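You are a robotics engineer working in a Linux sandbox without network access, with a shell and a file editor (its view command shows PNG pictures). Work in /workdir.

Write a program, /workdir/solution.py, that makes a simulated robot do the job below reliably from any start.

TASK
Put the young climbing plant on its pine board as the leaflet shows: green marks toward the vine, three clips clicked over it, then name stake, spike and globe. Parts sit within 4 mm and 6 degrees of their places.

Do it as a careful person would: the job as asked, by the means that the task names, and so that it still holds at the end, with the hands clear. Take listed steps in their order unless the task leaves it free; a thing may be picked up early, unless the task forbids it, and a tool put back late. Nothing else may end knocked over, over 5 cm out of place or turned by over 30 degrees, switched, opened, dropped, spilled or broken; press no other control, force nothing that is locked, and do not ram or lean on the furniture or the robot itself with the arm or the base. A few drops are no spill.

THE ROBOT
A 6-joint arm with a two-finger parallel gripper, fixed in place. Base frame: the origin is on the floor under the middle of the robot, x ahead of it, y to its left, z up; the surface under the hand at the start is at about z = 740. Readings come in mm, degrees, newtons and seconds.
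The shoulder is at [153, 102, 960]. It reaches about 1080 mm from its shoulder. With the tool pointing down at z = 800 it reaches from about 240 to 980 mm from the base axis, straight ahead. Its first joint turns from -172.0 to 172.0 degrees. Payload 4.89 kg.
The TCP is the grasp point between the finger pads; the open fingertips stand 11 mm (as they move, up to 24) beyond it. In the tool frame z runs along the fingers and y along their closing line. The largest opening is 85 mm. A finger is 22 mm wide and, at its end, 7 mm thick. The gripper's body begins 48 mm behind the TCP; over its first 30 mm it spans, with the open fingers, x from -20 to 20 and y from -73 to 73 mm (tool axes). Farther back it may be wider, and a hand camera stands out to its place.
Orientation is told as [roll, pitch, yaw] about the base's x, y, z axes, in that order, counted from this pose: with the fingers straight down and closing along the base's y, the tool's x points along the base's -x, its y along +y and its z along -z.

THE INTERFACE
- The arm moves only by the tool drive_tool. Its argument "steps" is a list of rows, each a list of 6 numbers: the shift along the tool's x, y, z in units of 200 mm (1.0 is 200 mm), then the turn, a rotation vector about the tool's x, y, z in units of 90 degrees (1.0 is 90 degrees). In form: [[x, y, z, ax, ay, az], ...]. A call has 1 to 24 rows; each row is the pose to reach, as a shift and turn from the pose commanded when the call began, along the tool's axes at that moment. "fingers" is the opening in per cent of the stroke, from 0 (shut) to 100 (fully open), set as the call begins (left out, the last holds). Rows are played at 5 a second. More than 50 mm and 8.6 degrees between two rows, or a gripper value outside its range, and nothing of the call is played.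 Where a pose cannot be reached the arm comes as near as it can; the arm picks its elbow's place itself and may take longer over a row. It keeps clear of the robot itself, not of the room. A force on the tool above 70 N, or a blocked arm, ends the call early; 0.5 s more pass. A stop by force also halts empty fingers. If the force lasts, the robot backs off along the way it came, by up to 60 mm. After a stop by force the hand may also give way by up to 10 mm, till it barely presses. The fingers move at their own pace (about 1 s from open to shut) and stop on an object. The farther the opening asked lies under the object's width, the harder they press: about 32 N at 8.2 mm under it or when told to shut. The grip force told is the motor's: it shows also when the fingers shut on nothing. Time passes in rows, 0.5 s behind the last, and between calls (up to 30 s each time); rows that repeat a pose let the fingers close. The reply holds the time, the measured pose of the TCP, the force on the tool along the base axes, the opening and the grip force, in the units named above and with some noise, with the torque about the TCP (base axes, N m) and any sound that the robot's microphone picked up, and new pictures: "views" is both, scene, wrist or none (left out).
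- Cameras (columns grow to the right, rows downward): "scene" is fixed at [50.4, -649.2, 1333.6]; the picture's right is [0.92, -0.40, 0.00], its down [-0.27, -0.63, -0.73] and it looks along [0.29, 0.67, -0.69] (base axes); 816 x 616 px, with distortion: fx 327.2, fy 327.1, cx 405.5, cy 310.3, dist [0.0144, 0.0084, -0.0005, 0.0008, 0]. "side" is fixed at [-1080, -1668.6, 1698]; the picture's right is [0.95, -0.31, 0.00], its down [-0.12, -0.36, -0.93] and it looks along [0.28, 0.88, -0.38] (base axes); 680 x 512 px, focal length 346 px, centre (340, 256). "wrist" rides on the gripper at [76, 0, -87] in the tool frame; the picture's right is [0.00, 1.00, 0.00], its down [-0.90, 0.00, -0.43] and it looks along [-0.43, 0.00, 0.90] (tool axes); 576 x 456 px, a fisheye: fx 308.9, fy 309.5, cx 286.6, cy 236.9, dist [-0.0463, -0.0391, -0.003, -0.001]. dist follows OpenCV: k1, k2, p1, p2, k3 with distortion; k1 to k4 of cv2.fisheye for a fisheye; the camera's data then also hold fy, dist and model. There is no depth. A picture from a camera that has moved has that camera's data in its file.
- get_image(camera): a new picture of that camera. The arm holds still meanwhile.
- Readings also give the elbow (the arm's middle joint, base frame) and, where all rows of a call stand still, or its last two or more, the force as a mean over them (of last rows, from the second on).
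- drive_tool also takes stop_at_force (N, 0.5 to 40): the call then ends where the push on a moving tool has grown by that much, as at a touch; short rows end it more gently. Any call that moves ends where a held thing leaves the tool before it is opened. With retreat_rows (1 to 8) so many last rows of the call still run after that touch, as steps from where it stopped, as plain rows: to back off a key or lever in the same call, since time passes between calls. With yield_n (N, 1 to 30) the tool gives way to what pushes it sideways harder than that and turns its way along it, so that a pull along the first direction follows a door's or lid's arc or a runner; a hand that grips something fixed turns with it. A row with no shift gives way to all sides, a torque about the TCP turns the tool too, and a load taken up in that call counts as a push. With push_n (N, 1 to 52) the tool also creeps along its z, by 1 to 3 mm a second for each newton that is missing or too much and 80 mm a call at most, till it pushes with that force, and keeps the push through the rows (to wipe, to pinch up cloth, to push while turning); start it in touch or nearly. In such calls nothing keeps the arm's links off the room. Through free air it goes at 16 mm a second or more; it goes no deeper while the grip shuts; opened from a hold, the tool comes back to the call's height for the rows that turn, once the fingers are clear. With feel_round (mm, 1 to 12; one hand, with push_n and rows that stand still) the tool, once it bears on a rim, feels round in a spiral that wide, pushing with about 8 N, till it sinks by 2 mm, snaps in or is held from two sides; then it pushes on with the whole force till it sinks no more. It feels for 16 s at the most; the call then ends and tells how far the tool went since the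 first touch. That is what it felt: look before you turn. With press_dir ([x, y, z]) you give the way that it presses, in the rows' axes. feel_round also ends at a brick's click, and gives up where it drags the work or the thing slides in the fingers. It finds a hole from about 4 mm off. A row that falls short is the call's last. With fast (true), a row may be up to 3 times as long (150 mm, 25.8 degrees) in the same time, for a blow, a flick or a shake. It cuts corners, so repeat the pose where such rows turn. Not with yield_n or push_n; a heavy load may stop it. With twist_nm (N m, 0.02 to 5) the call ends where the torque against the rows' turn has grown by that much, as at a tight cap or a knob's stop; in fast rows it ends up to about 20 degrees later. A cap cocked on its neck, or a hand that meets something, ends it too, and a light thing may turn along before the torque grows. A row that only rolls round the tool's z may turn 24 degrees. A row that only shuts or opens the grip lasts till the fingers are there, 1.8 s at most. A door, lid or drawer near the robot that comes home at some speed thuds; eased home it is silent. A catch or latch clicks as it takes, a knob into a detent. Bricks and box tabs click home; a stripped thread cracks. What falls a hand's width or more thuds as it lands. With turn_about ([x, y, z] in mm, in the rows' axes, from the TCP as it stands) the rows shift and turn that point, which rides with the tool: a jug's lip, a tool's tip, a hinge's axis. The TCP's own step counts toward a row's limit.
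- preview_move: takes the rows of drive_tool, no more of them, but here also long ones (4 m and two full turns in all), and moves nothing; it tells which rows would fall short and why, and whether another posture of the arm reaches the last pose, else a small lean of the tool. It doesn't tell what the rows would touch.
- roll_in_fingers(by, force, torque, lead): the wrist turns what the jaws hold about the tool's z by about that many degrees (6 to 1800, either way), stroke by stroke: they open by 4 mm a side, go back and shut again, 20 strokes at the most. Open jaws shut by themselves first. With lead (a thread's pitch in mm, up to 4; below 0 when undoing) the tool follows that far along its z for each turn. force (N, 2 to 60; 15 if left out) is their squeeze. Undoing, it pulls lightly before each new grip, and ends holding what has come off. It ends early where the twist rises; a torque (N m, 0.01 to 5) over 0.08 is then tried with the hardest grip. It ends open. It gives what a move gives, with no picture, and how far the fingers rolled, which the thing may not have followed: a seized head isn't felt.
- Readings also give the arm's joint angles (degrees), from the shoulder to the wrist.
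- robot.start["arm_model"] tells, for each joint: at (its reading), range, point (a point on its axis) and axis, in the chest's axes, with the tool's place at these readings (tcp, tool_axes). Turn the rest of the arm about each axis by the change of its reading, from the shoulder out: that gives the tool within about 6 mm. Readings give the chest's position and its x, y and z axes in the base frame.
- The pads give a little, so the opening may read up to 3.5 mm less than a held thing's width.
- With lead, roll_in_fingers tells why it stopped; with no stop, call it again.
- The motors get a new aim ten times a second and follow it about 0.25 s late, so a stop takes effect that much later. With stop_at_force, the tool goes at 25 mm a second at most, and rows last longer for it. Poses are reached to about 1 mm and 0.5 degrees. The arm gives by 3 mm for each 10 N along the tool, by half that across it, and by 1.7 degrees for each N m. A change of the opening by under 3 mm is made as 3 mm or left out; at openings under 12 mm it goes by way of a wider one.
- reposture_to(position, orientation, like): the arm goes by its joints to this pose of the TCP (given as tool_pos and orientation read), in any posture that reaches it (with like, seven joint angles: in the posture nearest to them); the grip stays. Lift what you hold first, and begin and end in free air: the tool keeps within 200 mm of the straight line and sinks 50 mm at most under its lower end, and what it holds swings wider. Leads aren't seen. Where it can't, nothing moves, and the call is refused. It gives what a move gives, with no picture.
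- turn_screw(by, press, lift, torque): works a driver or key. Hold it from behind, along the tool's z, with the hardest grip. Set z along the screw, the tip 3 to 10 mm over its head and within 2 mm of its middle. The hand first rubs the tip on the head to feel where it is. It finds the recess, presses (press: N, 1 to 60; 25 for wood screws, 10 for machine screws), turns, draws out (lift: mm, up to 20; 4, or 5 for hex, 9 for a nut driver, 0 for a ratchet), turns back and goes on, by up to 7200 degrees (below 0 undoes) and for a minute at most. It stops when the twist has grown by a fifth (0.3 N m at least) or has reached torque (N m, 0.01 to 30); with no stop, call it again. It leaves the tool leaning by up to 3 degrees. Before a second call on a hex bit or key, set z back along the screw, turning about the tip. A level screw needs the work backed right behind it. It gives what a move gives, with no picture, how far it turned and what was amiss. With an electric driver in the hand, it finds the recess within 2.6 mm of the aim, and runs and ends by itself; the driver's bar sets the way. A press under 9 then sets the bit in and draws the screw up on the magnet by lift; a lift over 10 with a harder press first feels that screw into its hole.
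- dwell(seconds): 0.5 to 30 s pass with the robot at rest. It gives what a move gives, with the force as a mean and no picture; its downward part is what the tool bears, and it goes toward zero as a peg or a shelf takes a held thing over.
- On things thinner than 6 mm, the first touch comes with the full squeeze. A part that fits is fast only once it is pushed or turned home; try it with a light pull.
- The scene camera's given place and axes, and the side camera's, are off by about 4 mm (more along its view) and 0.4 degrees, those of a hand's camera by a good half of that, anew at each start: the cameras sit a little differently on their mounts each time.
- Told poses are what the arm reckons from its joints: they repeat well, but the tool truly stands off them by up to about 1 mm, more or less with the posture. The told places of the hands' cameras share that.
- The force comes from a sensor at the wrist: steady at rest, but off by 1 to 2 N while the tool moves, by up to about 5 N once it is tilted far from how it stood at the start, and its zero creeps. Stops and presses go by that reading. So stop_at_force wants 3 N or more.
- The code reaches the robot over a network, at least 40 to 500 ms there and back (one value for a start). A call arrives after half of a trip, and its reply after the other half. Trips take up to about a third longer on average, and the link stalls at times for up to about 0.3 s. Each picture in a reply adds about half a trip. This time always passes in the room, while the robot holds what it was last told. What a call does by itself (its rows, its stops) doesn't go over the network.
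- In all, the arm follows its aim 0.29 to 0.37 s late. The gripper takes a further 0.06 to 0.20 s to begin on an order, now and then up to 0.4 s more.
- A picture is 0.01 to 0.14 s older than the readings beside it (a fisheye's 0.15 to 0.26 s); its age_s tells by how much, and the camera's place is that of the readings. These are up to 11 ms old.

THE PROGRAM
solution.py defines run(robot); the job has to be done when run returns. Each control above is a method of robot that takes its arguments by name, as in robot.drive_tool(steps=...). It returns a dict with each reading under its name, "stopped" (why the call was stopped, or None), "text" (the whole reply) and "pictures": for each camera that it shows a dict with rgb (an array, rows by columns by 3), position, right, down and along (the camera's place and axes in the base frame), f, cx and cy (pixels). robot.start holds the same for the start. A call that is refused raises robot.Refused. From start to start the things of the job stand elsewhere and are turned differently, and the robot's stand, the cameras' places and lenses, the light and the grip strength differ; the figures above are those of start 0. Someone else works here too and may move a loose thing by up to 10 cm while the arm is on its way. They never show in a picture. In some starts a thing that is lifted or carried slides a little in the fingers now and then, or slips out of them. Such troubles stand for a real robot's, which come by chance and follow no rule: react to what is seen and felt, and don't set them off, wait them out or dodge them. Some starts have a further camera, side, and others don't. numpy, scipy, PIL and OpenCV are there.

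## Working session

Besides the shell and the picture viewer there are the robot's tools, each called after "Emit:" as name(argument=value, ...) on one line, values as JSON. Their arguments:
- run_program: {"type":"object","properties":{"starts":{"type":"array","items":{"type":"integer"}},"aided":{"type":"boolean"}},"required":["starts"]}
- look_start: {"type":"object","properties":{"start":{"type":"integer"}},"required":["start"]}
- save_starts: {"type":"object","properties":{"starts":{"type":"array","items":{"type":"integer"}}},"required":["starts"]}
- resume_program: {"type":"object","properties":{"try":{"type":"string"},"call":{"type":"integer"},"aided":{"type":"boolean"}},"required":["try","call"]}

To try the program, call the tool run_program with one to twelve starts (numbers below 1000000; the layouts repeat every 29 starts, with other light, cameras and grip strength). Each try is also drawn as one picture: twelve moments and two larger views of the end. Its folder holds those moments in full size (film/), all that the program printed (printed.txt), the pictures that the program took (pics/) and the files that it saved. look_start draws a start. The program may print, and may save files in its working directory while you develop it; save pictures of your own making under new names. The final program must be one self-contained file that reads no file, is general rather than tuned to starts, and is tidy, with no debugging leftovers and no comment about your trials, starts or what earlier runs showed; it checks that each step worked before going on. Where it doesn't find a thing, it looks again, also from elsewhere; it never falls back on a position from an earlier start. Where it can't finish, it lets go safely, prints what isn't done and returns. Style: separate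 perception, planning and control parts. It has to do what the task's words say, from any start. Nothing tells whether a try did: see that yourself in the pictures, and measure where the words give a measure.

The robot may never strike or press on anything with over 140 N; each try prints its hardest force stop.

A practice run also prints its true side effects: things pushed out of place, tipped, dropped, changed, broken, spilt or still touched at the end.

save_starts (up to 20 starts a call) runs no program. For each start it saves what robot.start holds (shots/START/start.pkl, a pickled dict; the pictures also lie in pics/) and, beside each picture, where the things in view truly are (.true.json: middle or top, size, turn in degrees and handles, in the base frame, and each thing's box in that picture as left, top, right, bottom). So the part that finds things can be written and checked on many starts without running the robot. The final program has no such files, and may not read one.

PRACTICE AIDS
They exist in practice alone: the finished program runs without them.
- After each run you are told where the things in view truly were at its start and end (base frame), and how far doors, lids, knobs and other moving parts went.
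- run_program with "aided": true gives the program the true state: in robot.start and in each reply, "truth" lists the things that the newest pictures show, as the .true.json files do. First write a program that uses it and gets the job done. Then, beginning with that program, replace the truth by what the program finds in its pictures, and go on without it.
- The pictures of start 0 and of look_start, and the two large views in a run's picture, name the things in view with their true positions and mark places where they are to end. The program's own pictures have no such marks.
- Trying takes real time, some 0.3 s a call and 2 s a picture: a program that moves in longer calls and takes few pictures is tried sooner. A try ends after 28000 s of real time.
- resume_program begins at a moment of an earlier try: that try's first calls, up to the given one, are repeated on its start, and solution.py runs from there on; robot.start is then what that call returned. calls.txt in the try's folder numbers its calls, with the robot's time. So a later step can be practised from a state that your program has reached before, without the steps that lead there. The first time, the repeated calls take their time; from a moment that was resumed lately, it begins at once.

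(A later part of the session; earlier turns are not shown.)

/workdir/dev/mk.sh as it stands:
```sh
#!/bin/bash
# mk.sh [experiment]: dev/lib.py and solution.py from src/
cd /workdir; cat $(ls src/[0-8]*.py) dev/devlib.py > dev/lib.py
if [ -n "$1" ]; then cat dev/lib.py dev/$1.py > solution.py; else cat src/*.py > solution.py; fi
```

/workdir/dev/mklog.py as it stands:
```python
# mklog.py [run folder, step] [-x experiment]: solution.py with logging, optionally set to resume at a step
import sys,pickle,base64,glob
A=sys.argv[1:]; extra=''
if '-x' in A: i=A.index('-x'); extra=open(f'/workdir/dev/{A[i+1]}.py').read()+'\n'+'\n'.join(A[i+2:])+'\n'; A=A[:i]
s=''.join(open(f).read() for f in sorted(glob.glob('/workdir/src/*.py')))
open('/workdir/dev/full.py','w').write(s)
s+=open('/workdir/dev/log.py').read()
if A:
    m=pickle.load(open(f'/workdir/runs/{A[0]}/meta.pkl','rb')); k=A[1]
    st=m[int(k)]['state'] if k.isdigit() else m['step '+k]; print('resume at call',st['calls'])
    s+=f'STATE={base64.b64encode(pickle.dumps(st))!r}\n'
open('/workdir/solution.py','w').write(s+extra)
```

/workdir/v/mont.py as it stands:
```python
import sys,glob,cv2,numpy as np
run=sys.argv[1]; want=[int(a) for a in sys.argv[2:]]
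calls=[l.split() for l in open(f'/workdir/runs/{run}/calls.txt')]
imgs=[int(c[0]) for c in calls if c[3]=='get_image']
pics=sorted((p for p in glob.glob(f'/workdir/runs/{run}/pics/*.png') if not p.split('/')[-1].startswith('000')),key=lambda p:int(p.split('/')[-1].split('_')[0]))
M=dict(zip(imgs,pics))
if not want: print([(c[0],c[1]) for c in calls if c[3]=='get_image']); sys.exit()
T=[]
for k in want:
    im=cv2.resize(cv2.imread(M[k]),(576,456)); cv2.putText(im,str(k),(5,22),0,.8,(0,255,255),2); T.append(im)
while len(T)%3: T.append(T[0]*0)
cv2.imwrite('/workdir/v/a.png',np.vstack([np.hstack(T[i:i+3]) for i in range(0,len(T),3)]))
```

View /workdir/runs/114_start1052/film.png

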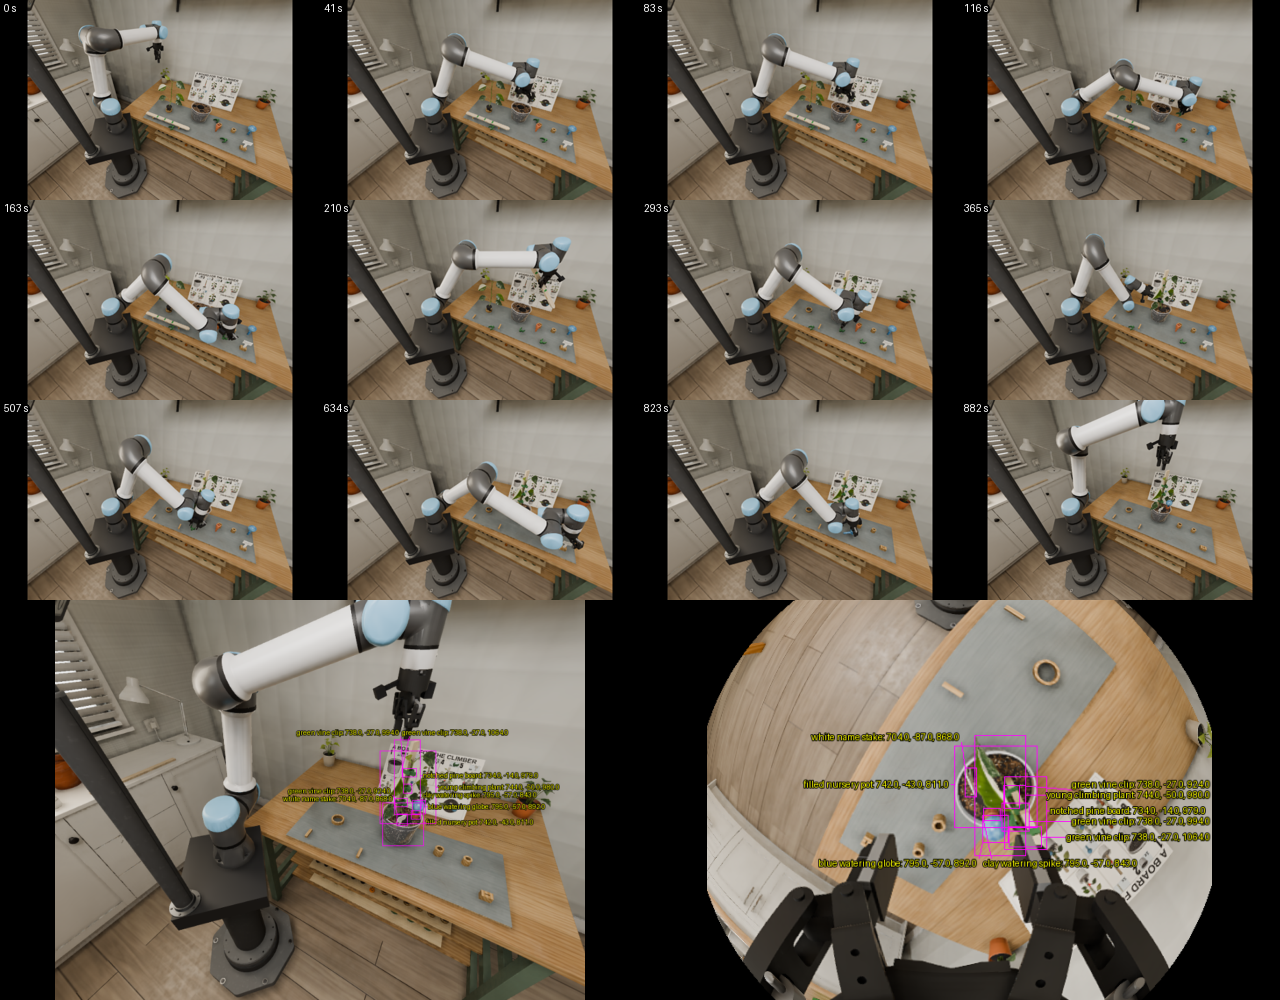

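```bash
cd /workdir && python3 dev/mklog.py && python3 -c "import solution" && python3 v/mont.py 114_start1056 | cut -c1-2500
```

```text
[('3', '4.1'), ('5', '10.8'), ('7', '13.6'), ('9', '16.5'), ('11', '19.2'), ('13', '36.5'), ('15', '41.2'), ('18', '48.6'), ('25', '65.6'), ('27', '69.3'), ('29', '74.6'), ('32', '80.9'), ('39', '93.7'), ('42', '101.8'), ('50', '120.3'), ('53', '126.4'), ('60', '138.8'), ('62', '142.8'), ('70', '157.7'), ('73', '165.5'), ('80', '177.6'), ('82', '185.4'), ('86', '190.8'), ('94', '207.8'), ('96', '214.0'), ('99', '220.5'), ('106', '233.8'), ('109', '244.6'), ('113', '250.4'), ('121', '265.7'), ('123', '273.1'), ('126', '281.2'), ('133', '293.5'), ('135', '298.9'), ('139', '304.2'), ('151', '323.8'), ('154', '328.8'), ('157', '341.1'), ('168', '376.4'), ('171', '383.1'), ('178', '395.5'), ('180', '400.1'), ('184', '405.4'), ('196', '425.2'), ('206', '441.3'), ('218', '461.3'), ('221', '466.9'), ('226', '490.5'), ('237', '510.5'), ('239', '513.6'), ('250', '546.6'), ('252', '552.2'), ('254', '557.1'), ('256', '560.9'), ('260', '573.0'), ('267', '586.4'), ('270', '597.1'), ('274', '602.5'), ('286', '622.4'), ('296', '638.6'), ('308', '658.1'), ('311', '663.4'), ('314', '672.9'), ('326', '710.4'), ('328', '716.4'), ('331', '725.5'), ('338', '738.3'), ('340', '742.7'), ('347', '752.3'), ('356', '768.2'), ('358', '771.5'), ('360', '777.1'), ('363', '785.9'), ('370', '798.1'), ('372', '804.5'), ('379', '814.6'), ('387', '828.9'), ('389', '833.0'), ('392', '841.1'), ('399', '853.6'), ('401', '859.1'), ('408', '869.4'), ('418', '887.2'), ('424', '895.8'), ('433', '912.3')]
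```

Emit:
run_program(starts=[1056], aided=true)

```text
start 1056: the program ran to its end; ended at 842 s after 368 calls; force stops 0; side effects: none; picture: runs/115_start1056/film.png
truly, at the start (base frame, mm): filled nursery pot middle [599.0, -198.0, 811.0], turned -55.0 degrees; notched pine board middle [420.0, 50.0, 767.0], turned 0.0 degrees; young climbing plant middle [568.0, 90.0, 918.0], turned -90.0 degrees; white name stake middle [438.0, -510.0, 797.0], turned -90.0 degrees; clay watering spike middle [436.0, -454.0, 788.0], turned -10.0 degrees; blue watering globe middle [550.0, -545.0, 797.0], turned -175.0 degrees; green vine clip middle [674.0, -406.0, 756.0], turned -89.0 degrees; green vine clip middle [525.0, -381.0, 756.0], turned 20.0 degrees; green vine clip middle [447.0, -590.0, 753.0], turned 104.0 degrees; staking kit board middle [530.0, -160.0, 761.0], turned -90.0 degrees
truly, at the end (base frame, mm): filled nursery pot middle [634.0, -210.0, 811.0], turned -18.0 degrees; notched pine board middle [643.0, -182.0, 979.0], turned -18.0 degrees; young climbing plant middle [632.0, -217.0, 980.0], turned -18.0 degrees; white name stake middle [579.0, -227.0, 868.0], turned -18.0 degrees; clay watering spike middle [671.0, -251.0, 843.0], turned 124.0 degrees; blue watering globe middle [672.0, -251.0, 892.0], turned -64.0 degrees; green vine clip middle [640.0, -194.0, 994.0], turned -18.0 degrees; green vine clip middle [640.0, -194.0, 924.0], turned -18.0 degrees; green vine clip middle [640.0, -194.0, 1064.0], turned -18.0 degrees
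nsert<seat F [-0.7 -2.4 -1.3] w 47.5 g 13.2 p [663.4, -261.1, 920.8] stopped in row 9: the force on the tool changed by as much as was aske
[365 834s]  move grip<release<insert F [-0.8 -2.5 -2. ] w 56.7 g 0.0 p [663.3, -261.1, 920.8] 
[367 836s] track pot ok 0.96/49 e[0.5 0.8 0.6] y0.5 t0/0 sits<seat
[367 836s] track spike ok 0.97/35 e[-0.3  0.1 -0.5] y0.0 t0/0 sits<seat
[367 836s] track globe ok 0.92/113 e[ 1.3  2.4 -0.4] y0.0 t4/0 sits<seat
[367 836s] SITS globe True [1.2 3.6]
[368 842s]  move rise<stand_clear F [ 0.6  0.1 -0.1] w 56.7 g 0.0 p [557.5, -270.5, 1259.8] 
[368 842s] END cpu 76
```

```bash
cd /workdir && python3 v/mont.py 114_start1056 135 139 151 154 180 184 196 206 218 && python3 -c "
import cv2; im=cv2.imread('v/a.png'); cv2.imwrite('v/a.png',cv2.resize(im,None,fx=.85,fy=.85,interpolation=cv2.INTER_AREA))"
```

```text
(no output)
```

View /workdir/v/a.png

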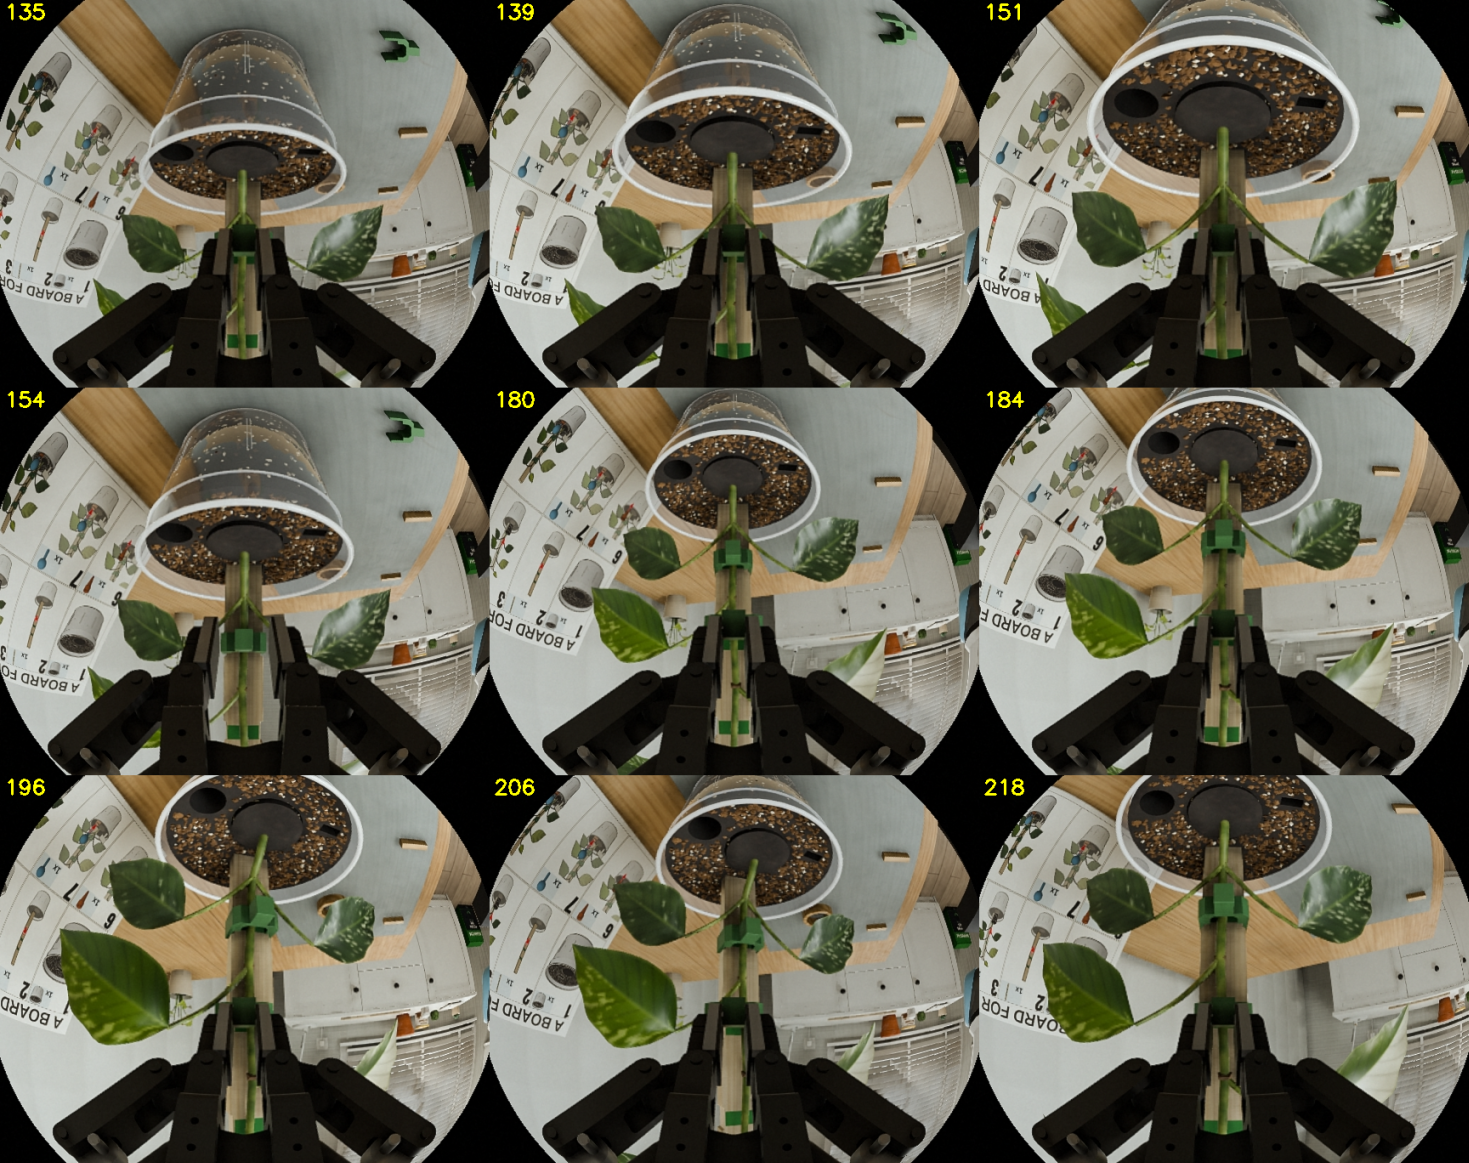

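```bash
cd /workdir && sed -n '/===== clip 1/,/===== stake/p' runs/115_start1056/printed.txt | cut -c1-150 | grep -v "travel<pick\|pick<pick\|PICK\|put_down\|look_closely" | head -70; grep -n "mount" runs/115_start1056/printed.txt; grep -n "^class Entry" -A62 src/50_plans.py
```

```text
[128 300s] ===== clip 1 cpu 41
[130 308s] track spike ok 1.0/65 e[-0.2  1.9 -0.2] y0.0 t0/0 follow<look_at
[133 316s] track clip 3 ok 0.98/45 e[ 21.1 -24.7  -8.3] y14.5 t79/86 follow<pick
[140 329s] track clip 3 ok 0.97/33 e[ 16.4 -21.1  -9.5] y8.8 t76/86 follow<pick
[142 334s] weigh clip 1 0/0 e[-0.5 -1.2 -1. ] y-0.4 t90/90 d [-0.   0.   0.1  0.   0.   0. ] insert<seat
[142 334s] track pot ok 0.88/181 e[0.5 0.9 0.4] y0.6 t0/0 sight_seat<insert
[142 334s] track board ok 0.92/36 e[-0.1  1.7 -1. ] y0.6 t90/90 sight_seat<insert
[146 340s] weigh clip 1 0/0 e[-0.2 -1.1 -0.5] y0.1 t90/90 d [-0.   0.   0.1  0.   0.   0. ] insert<seat
[146 340s] track pot ok 0.88/202 e[0.4 0.8 0.5] y0.6 t0/0 sight_seat<insert
[146 340s] track board ok 0.92/26 e[-0.2  0.4 -0.4] y0.6 t90/90 sight_seat<insert
[148 344s]  move line<insert<seat F [-0.7 -2.3 -1.9] w 11.9 g 27.1 p [634.9, -249.1, 942.5] 
[149 346s]  move line<insert<seat F [-0.2 -1.6 -0.8] w 11.9 g 26.8 p [637.7, -240.6, 942.6] 
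[150 348s]  move line<insert<seat F [ 0.3 -2.  -2. ] w 11.9 g 26.7 p [633.8, -239.3, 942.5] 
[151 350s]  move line<insert<seat F [ 0.4 -2.3 -0.9] w 11.9 g 26.9 p [628.6, -237.2, 942.4] 
[152 351s]  move line<insert<seat F [-0.4 -2.3 -1.2] w 11.9 g 26.8 p [624.4, -234.5, 942.7] 
[153 353s]  move line<insert<seat F [-0.4 -1.4 -1.7] w 11.9 g 26.7 p [626.9, -231.9, 943.0] 
[154 354s]  move line<insert<seat F [-0.1 -2.  -1.6] w 11.9 g 26.7 p [629.2, -225.7, 942.9] 
[155 356s]  move line<insert<seat F [-1.  -5.4 -2. ] w 11.9 g 26.9 p [630.1, -222.2, 943.0] 
[156 356s] weigh clip 1 0/0 e[-0.5 -0.7 -1.2] y-0.3 t90/90 d [ 0.   0.  -0.1  0.   0.3  0. ] is_home<insert
[156 356s] track pot ok 0.93/204 e[ 0.3  0.6 -0.4] y0.8 t0/0 sight_seat<is_home
[156 356s] track board ok 0.86/28 e[ 0.8 -0.7 -0.2] y0.8 t89/89 sight_seat<is_home
[157 359s]  move grip<release<insert F [-0.2 -2.7 -2.2] w 25.9 g 0.0 p [630.0, -220.8, 943.2] 
[159 361s] track pot ok 0.9/193 e[0.2 0.7 0.7] y1.0 t0/0 sits<seat
[159 361s] track board ok 0.85/61 e[ 0.5  1.1 -0.5] y1.1 t89/89 sits<seat
[159 361s] track clip 1 ok 0.96/73 e[ 0.5  1.7 -0.7] y1.1 t89/89 sits<seat
[159 361s] SITS clip 1 True [1.3 0.7]
[160 369s]  move travel<click<fit_clip F [ 1.4  1.2 -1.1] w 62.9 g 0.1 p [694.6, -56.1, 997.7] 
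[162 372s] track pot ok 0.78/151 e[ 0.2 -0.1  0.7] y1.1 t0/0 sight_seat<click
[162 372s] track board ok 0.95/79 e[ 1.6 -2.4  0.2] y0.4 t89/89 sight_seat<click
[162 372s] track clip 1 ok 0.82/95 e[ 1.  -0.8 -0.9] y0.8 t88/89 click<fit_clip
[166 380s]  move line<squeeze<click F [-0.5  2.9 -0.3] w 62.9 g 0.0 p [636.9, -182.5, 928.8] 
[167 382s]  move grip<squeeze<click F [-0.3  2.5  0.6] w 52.1 g 5.8 p [636.8, -182.5, 929.1] 
[168 389s]  move grip<squeeze<click F [0.2 2.8 0.9] w 51.6 g 13.6 p [637.1, -182.4, 929.7] 
[169 396s]  move grip<squeeze<click F [0.5 3.5 4.9] w 50.5 g 22.4 p [636.8, -181.8, 930.3]  heard: snap
[170 399s]  move grip<squeeze<click F [0.4 3.2 0. ] w 62.4 g 0.0 p [636.5, -181.9, 930.9] 
[171 402s] ===== clip 2 cpu 48
[186 439s] weigh clip 2 0/0 e[-0.8 -1.2 -0. ] y0.3 t89/89 d [-0.   0.   0.1  0.   0.   0. ] insert<seat
[186 439s] track pot ok 0.88/194 e[0.4 0.7 0.5] y0.9 t0/0 sight_seat<insert
[186 439s] track board ok 0.84/59 e[-0.3  1.1 -0.7] y0.9 t89/89 sight_seat<insert
[190 444s] weigh clip 2 0/0 e[ 0.1 -1.  -0.8] y0.3 t89/89 d [-0.   0.   0.1  0.   0.   0. ] insert<seat
[190 444s] track pot ok 0.88/211 e[0.5 0.9 0.3] y0.8 t0/0 sight_seat<insert
[190 444s] track board ok 0.82/54 e[-0.2 -0.3 -0.6] y0.9 t90/89 sight_seat<insert
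[194 452s]  move line<insert<seat F [-0.1 -1.7 -0.8] w 11.9 g 26.8 p [636.9, -244.6, 1012.9] 
[195 454s]  move line<insert<seat F [-1.4 -2.4 -1.2] w 11.9 g 26.8 p [639.7, -235.9, 1012.9] 
[196 455s]  move line<insert<seat F [-0.5 -1.4 -1.1] w 11.9 g 26.4 p [636.1, -235.6, 1012.9] 
[197 457s]  move line<insert<seat F [-0.6 -2.1 -0.9] w 11.9 g 26.5 p [631.4, -232.6, 1012.8] 
[198 459s]  move line<insert<seat F [-0.5 -1.3 -1.2] w 11.9 g 27.2 p [626.9, -230.2, 1012.7] 
[199 460s]  move line<insert<seat F [-0.1 -1.2 -0.5] w 11.9 g 26.9 p [628.3, -227.3, 1012.6] 
[200 462s]  move line<insert<seat F [-0.6 -2.3  0.2] w 11.9 g 26.4 p [630.9, -221.1, 1012.7] 
[201 463s]  move line<insert<seat F [-1.5 -4.6  0. ] w 11.9 g 27.4 p [632.4, -216.9, 1013.7] 
[202 463s] weigh clip 2 0/0 e[-0.5 -1.6 -0.9] y-0.0 t89/90 d [ 0.   0.  -0.1  0.   0.3  0. ] is_home<insert
[202 463s] track pot ok 0.91/198 e[0.  1.6 0.1] y1.0 t0/1 sight_seat<is_home
[202 463s] track board ok 0.82/53 e[ 0.2 -0.9  0.3] y1.0 t89/88 sight_seat<is_home
[203 467s]  move grip<release<insert F [-1.7 -4.6 -0.1] w 25.9 g 0.0 p [632.2, -216.0, 1013.0] 
[204 469s]  move line<insert<seat F [-0.1 -1.6 -1.3] w 25.9 g 0.1 p [619.0, -258.3, 1013.1] 
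[205 469s] track pot ok 0.87/212 e[ 1.   1.3 -0.1] y0.1 t0/0 sits<seat
[205 469s] track board ok 0.81/90 e[ 0.1  0.7 -0.9] y0.2 t90/89 sits<seat
[205 469s] track clip 2 ok 0.96/66 e[-0.   1.  -1.1] y0.5 t87/89 sits<seat
[205 469s] SITS clip 2 True [0.4 3.3]
[207 483s]  move travel<click<fit_clip F [ 0.8  5.2 -2.3] w 64.0 g 0.1 p [595.1, -143.6, 992.6] 
[208 483s] track pot ok 0.83/149 e[1.1 0.4 1.5] y0.3 t0/0 sight_seat<click
[208 483s] track board ok 0.94/129 e[ 1.5 -0.8  1. ] y-0.6 t89/89 sight_seat<click
[208 483s] track clip 2 ok 0.97/143 e[ 1.8 -2.1  0.3] y0.8 t86/89 click<fit_clip
[212 490s]  move line<squeeze<click F [ 0.2  4.6 -2.4] w 64.0 g 0.1 p [637.4, -184.3, 994.5] 
[213 492s]  move grip<squeeze<click F [-0.1  4.4 -1.7] w 52.9 g 4.8 p [637.3, -184.4, 994.6] 
[214 499s]  move grip<squeeze<click F [ 0.   3.7 -2.4] w 52.1 g 12.9 p [637.2, -184.6, 994.6] 
[215 506s]  move grip<squeeze<click F [ 0.1  2.9 -3.3] w 51.3 g 23.0 p [637.1, -184.8, 994.4]  heard: snap
[216 508s]  move grip<squeeze<click F [ 0.3  5.  -2.1] w 63.7 g 0.0 p [637.6, -184.4, 995.0] 
[217 510s] ===== clip 3 cpu 56
[220 523s] find clip 3 ok 0.97/211 e[ 0.1 -0.  -1.7] y-1.0 t73/86 locate<take
15:[15 38s] mount [ 78.   -0.4 -87.4] [-20.08, -19.92, 88.28] leaflet [ 244. -168.   -9.] mat [ 528.3 -159.3  749. ] 0.1
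153:class Entry:
154-    """A part's way to its seat, as poses in the seat's frame, and the hand's way out.
155-
156-    The fingers open by `slack` to let go; `nudges` are the shifts with which the opening is felt for; `home` are the
157-    heights over the seat that count as seated.
158-    """
159-
160-    def __init__(self, outside, inside, slack, nudges, retreat=None, home=(-3, 3.5)):
161-        self.outside, self.inside, self.slack, self.nudges = outside, inside, slack, nudges
162-        self.retreat, self.home = retreat, home
163-
164-    def way_out(self, tool, seat):
165-        return tool.backed(62) if self.retreat is None else tool.shifted(seat.R @ self.retreat)
166-
167-
168-def clip_entry(notch):
169-    """A clip goes in aslant and is pushed on till the board has leaned through its play in the slot."""
170-    steps = ((-12, -15.5, 12), (-3.2, -15.5, 12), (-3.2, -11.5, 12), (-3.2, -11.5, 6), (-3.2, -11.8, 0),
171-             (0, -13.3, 0), (6.7, -13.3, 0), (8 + 0.021 * notch, -13.3, 0))
172-    return Entry([slanted(-48, -13.3, 0), slanted(-20, -13.3, 0)], [slanted(*step) for step in steps],
173-                 14, (0 * Z, 0.9 * Z), (-45, 0, 0))
174-
175-
176-AROUND = np.array([(0, 0, 0), (1, 0, 0), (-1, 0, 0), (0, 1, 0), (0, -1, 0), (2, 0, 0), (-2, 0, 0)])
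177-ENTRIES = {
178-    "board": Entry([at(0, 0, 125), at(0, 0, 88)], [at(0, 0, 70), at(0, 0, -4)], 20, 1.1 * AROUND),
179-    "plant": Entry([at(-50, 0, 85), at(-2, 0, 58)], [at(-1, 0, 15), at(0, 0, -3)], 14, 2.5 * AROUND),
180-    **{name: clip_entry(notch) for name, notch in zip(CLIPS, NOTCHES)},
181-    "stake": Entry([at(-35, 0, 62), at(0, 0, 59), at(0, 0, 40)],
182-                   [at(0, 0, 26), at(-1.6, 0, 12, -1.6), at(-1.6, 0, -4, -2.0)], 7, 2.0 * AROUND),
183-    "spike": Entry([at(-35, 0, 82), at(0, 0, 79), at(0, 0, 60)],
184-                   [at(0, 0, 40), at(0, 0, 13)], 8.6, 3.5 * AROUND, home=(-3, 17)),
185-    "globe": Entry([at(-45, 0, 73), at(-25, 0, 46, -12), at(0, 0, 43, -12)],
186-                   [at(1, 0, 30, -10), at(0, 0, 24), at(0, 0, -4)], 8.4, 3.0 * AROUND),
187-}
188-STOWING = Entry([at(0, 0, 70), at(0, 0, 42)], [at(0, 0, 20), at(0, 0, -8)], 12, 2.5 * AROUND, home=(-8, 10))
189-# Where a part stands in its holder on the mat.
190-STANDS = {"plant": (31, 251, 2), "spike": (40, -190, 4), "globe": (40, -291, 4)}
191-BOARD_BLOCKS = (-110, 210, 0)
192-
193-
194-class Pinch:
195-    """The tool's pose, in a clip's frame, in which the fingers span the clip's tab and the board's back."""
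196-
197-    def __init__(self, offset, axes, width, standoff):
198-        self.pose, self.width = Pose(np.add(offset, (-21, 0, 0)), tool_axes(*axes)), width
199-        self.spread, self.standoff = width + 10, self.pose.backed(standoff)
200-
201-
202-PINCHES = {"clip 1": Pinch((30.2, 7.2, 6.3), (-124, 56.5, -33.5), 52.2, 80),
203-           "clip 2": Pinch((29.3, 7.8, 0.8), (-116, 91, 22), 53.4, 55),
204-           "clip 3": Pinch((30.2, 2.9, 3.2), (-127.5, 73, -26), 53.8, 80)}
205-
206-
207-def pinch_pose(name, poses):
208-    """The tool's pose for squeezing a clip that sits loosely in its notch."""
209-    seat = seat_of(name, poses)
210-    tab = seat.local(poses[name]((-21, 0, 0))) + (21, 0, 0)
211-    return seat @ Pose(np.clip(tab, (-4, -1, -2), (0, 1, 1))) @ PINCHES[name].pose
212-
213-
214-def pinch_standoffs(planner, name, poses):
215-    """The poses within the arm's reach from which a clip's pinch can be begun, the farthest first."""
```

```bash
cd /workdir && sed -n 178,222p runs/114_start1056/calls.txt | tr '\n' ';'; grep -n "def weigh" -A48 src/37_scene.py; grep -n "    def track" -A34 src/37_scene.py
```

```text
178 395.5 s get_image;179 399.7 s drive_tool;180 400.1 s get_image;181 402.1 s drive_tool;182 403.5 s drive_tool;183 404.9 s drive_tool;184 405.4 s get_image;185 407.1 s drive_tool;186 408.5 s drive_tool;187 410.0 s drive_tool;188 412.6 s drive_tool;189 414.4 s drive_tool;190 416.1 s drive_tool;191 418.1 s drive_tool;192 420.1 s drive_tool;193 421.6 s drive_tool;194 423.2 s drive_tool;195 424.8 s drive_tool;196 425.2 s get_image;197 427.4 s drive_tool;198 428.8 s drive_tool;199 430.5 s drive_tool;200 432.0 s drive_tool;201 433.8 s drive_tool;202 435.5 s drive_tool;203 436.9 s drive_tool;204 438.5 s drive_tool;205 440.8 s drive_tool;206 441.3 s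 get_image;207 443.6 s drive_tool;208 445.1 s drive_tool;209 446.5 s drive_tool;210 449.0 s drive_tool;211 450.9 s drive_tool;212 452.3 s drive_tool;213 454.3 s drive_tool;214 456.3 s drive_tool;215 457.8 s drive_tool;216 459.4 s drive_tool;217 460.9 s drive_tool;218 461.3 s get_image;219 464.4 s drive_tool;220 466.5 s drive_tool;221 466.9 s get_image;222 476.1 s drive_tool;284:    def weigh(self, view):
285-        """Refits the part in the hand, which may have slid."""
286-        self.hold = self._drooped_hold(view) if self.by_tab else self._fitted_hold(view)
287-        view.screens.append((SHAPES[kind_of(self.held)], view.tool @ self.hold))
288-
289-    def _drooped_hold(self, view):
290-        """A clip that is held by its tab comes up level; after that it can only droop, round a line behind the tab."""
291-        if self.level_hold is None:
292-            self.level_hold = self.hold @ Pose(-tab_drop(view, view.tool @ self.hold, -1.0, 1.0) * Z)
293-        drop = max(tab_drop(view, view.tool @ self.level_hold, -1.0, 5.0) - 0.1, 0.0)
294-        return self.level_hold @ Pose(-1.85 * drop * Z, rot_y(3.0 * drop))
295-
296-    def _fitted_hold(self, view):
297-        shape, guess = close_shape(self.held), view.tool @ self.hold
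298-        frame = view.tool @ Pose((0, 0, 14))
299-
300-        def merit(sighting):
301-            slide = sighting.pose(guess.local(frame.p)) - frame.p
302-            return sighting.share - 0.03 * flat(slide) - 0.012 * abs(slide[2]) - 0.005 * sighting.pose.gap_to(guess)[1]
303-
304-        best = fit_shape(shape, [view], guess, np.ones(6), slack=0.0)
305-        near = fit_shape(shape, [view], guess, (1.0, 0.3, 1.0, 0.7, 1.0, 0.7), slack=2.5, frame=frame)
306-        best = near if near.share > best.share + (-0.02 if self.held == "globe" else 0.04) else best
307-        if best.share < 0.75:
308-            starts = [frame.nudged((0, 0, 0, 0, tilt, 0)) @ frame.inverse() @ guess for tilt in (0, -8, 8)]
309-            slid = max((fit_shape(shape, [view], start, (reach, 0.6, reach, 2, 12, 2), slack=9.0, frame=frame)
310-                        for start in starts for reach in (2.5, 8)), key=merit)
311-            best = slid if merit(slid) > merit(best) + 0.08 else best
312-        return view.tool.inverse() @ best.pose if convincing(self.held, best) else self.hold
179:    def track(self, name, views, slack=5.0):
180-        """Refits a part near its believed pose. False where the newest view doesn't show it there."""
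181-        guess = self.poses[name]
182-        if name in self.potted:
183-            guess = guess if name == "plant" else seat_of(name, self.poses)
184-            sighting = max((fit_shape(close_shape(name), views, guess, PLAY[kind_of(name)], self.screens(name), size)
185-                            for size in (slack, 2.0, 1.0)), key=lambda sighting: sighting.share)
186-        elif name == "pot" and self.potted:
187-            steady = Pose.upright(*guess.p[:2], MAT_TOP, guess.yaw)
188-            sighting = self.fit(name, views, steady, PLAY["pot"], min(slack, 3.0))
189-            if sighting.share < 0.75:
190-                moved = self.fit(name, views, self.fit_resting(name, views, guess, 7.0).pose, PLAY["pot"], 2.0)
191-                sighting = moved if moved.count > 60 and moved.share > sighting.share + 0.1 else sighting
192-        else:
193-            sighting = self.fit_resting(name, views, guess, slack)
194-        if not convincing(name, sighting):
195-            sighting = None if name in self.potted else self._second_opinion(name, views[-1], sighting)
196-        return self.accept(name, sighting)
197-
198-    def _second_opinion(self, name, view, sighting):
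199-        """Upholds a doubtful sighting where the newest view alone agrees with it or, as in glare, shows nothing better."""
200-        if sighting.counts[-1] < 12:
201-            return None
202-        rival = self.fit(name, [view], sighting.pose, (10, 10, 0.5, 0.5, 0.5, 10), 10.0, Pose(sighting.pose.p))
203-        if convincing(name, rival) and np.all(np.less(rival.pose.gap_to(sighting.pose), (3, 4))):
204-            return rival
205-        return sighting if sighting.shares[-1] > max(FAINT, rival.share - 0.15) else None
206-
207-    def find(self, name, views, near=None, bar=0.0):
208-        """Searches the whole bench, or round a point, for a part that rests as usual; its share has to beat `bar`."""
209-        return self.accept(name, self._sight_resting(name, views, near, max(bar, CONVINCING[kind_of(name)] + 0.1)))
210-
211-    def trace_of(self, name, views):
212-        """The likeliest place of a part that the views show too faintly to be sure of it, if any."""
213-        sighting = self._sight_resting(name, views, None, FAINT)
```

```bash
cd /workdir && python3 v/mont.py 114_start1056 274 286 296 308 311 314 && python3 -c "
import cv2; im=cv2.imread('v/a.png'); cv2.imwrite('v/a.png',cv2.resize(im,None,fx=.9,fy=.9,interpolation=cv2.INTER_AREA))"; grep -n "def tab_drop" -A32 src/*.py | cut -d- -f2- | cut -c1-150; grep -n "def slanted" -A8 src/50_plans.py; grep -n "NOTCH" src/20_parts.py
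```

```text
src/37_scene.py:34:def tab_drop(view, clip, least, most):
35-    """How far the end face of a clip's tab is seen below its place."""
36-    drops, merit = np.arange(least, most, 0.1), 1.0
37-    for edge in (7, -7):
38-        points = np.stack(np.broadcast_arrays(-21.0, np.linspace(-3.5, 3.5, 8)[:, None], edge - drops), axis=-1)
39-        above, below = (view.read(view.rgb, view.project(clip(points + side * Z))).mean(axis=0) + 14 for side in (0.3, -0.3))
40-        merit = merit * np.linalg.norm(np.log(above / below), axis=1)
41-    return drops[np.argmax(merit)]
42-
43-
44-class Scene:
45-    """The believed poses of the mat and the parts, and of the part in the hand."""
46-
47-    def __init__(self):
48-        self.mat, self.leaflet = None, None
49-        self.poses, self.shares = {}, {}
50-        self.potted = []
51-        self.held, self.hold = None, None
52-        self.by_tab, self.level_hold = False, None
53-
54-    @property
55-    def loose(self):
56-        return {name: pose for name, pose in self.poses.items() if name not in self.potted}
57-
58-    @property
59-    def sagging(self):
60-        """Whether the held clip has drooped too far to be led into a notch."""
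61-        return self.by_tab and self.level_hold.gap_to(self.hold)[1] > 7
62-
63-    def screens(self, *names):
64-        """The things that may hide the named parts."""
65-        things = [(SHAPES[kind_of(other)], pose) for other, pose in self.poses.items() if other not in names]
66-        return things + [(SHAPES[name], pose) for name, pose in (("holders", self.mat), ("leaflet", self.leaflet)) if pose]
148:def slanted(x, y, yaw):
149-    """A clip's pose beside its seat, from where the tip of its left arm is on the board."""
150-    return Pose((x - CLIP_HOME, y, 0), rot_z(yaw)) @ Pose((-21, 13.3, 0))
151-
152-
153-class Entry:
154-    """A part's way to its seat, as poses in the seat's frame, and the hand's way out.
155-
156-    The fingers open by `slack` to let go; `nudges` are the shifts with which the opening is felt for; `home` are the
15:NOTCHES = (145.0, 215.0, 285.0)
57:        return poses["board"] @ Pose((CLIP_HOME, 0, NOTCHES[CLIPS.index(name)]))
86:    for notch in NOTCHES:
132:         for notch in NOTCHES]
```

View /workdir/v/a.png

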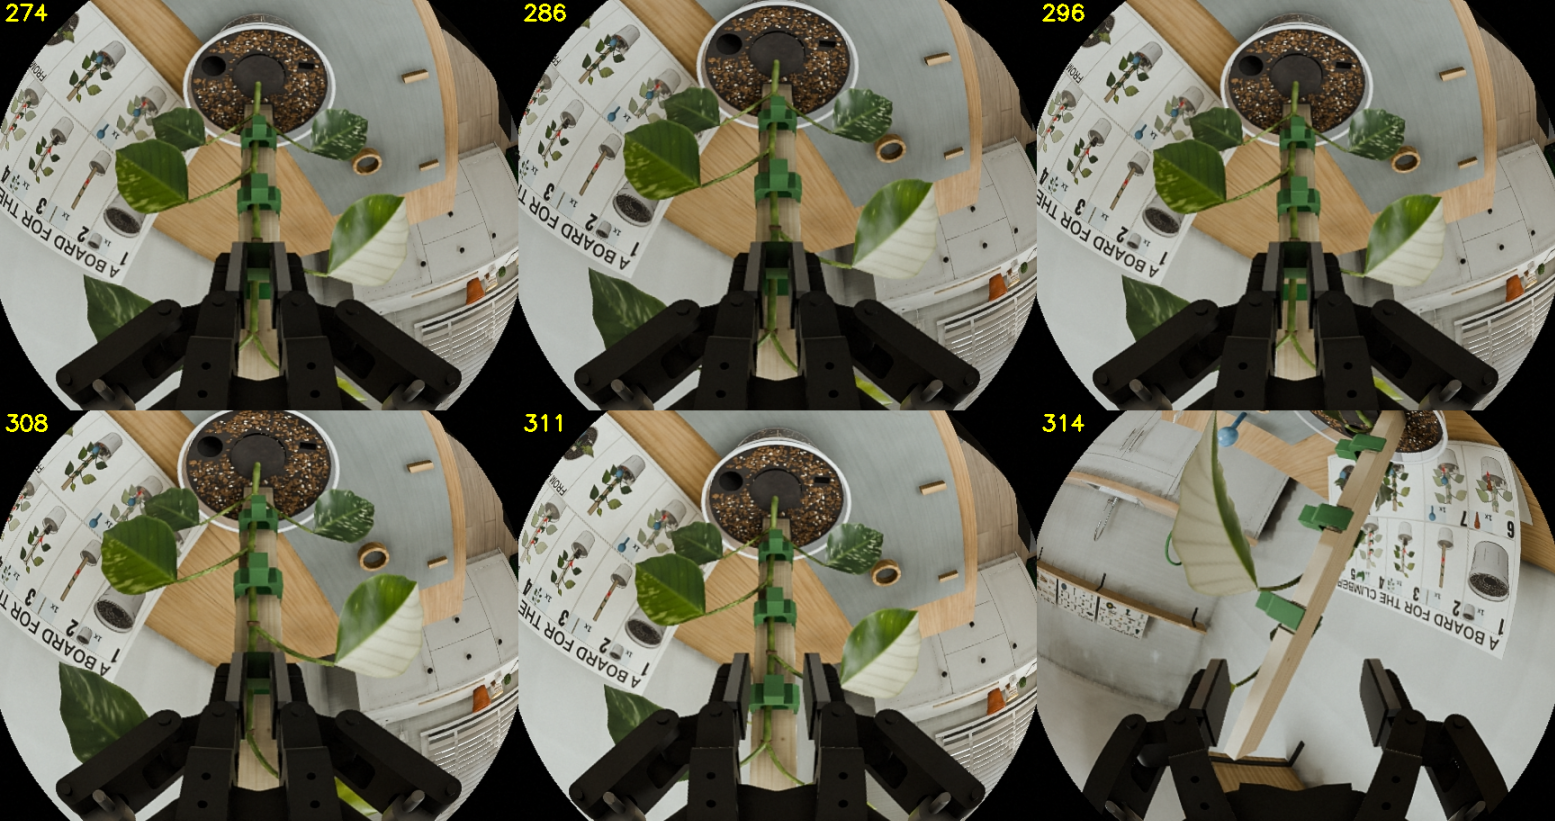

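```bash
cd /workdir && bash dev/mk.sh && cmp solution.py v/solution_113.py && echo clean
```

```text
clean
```

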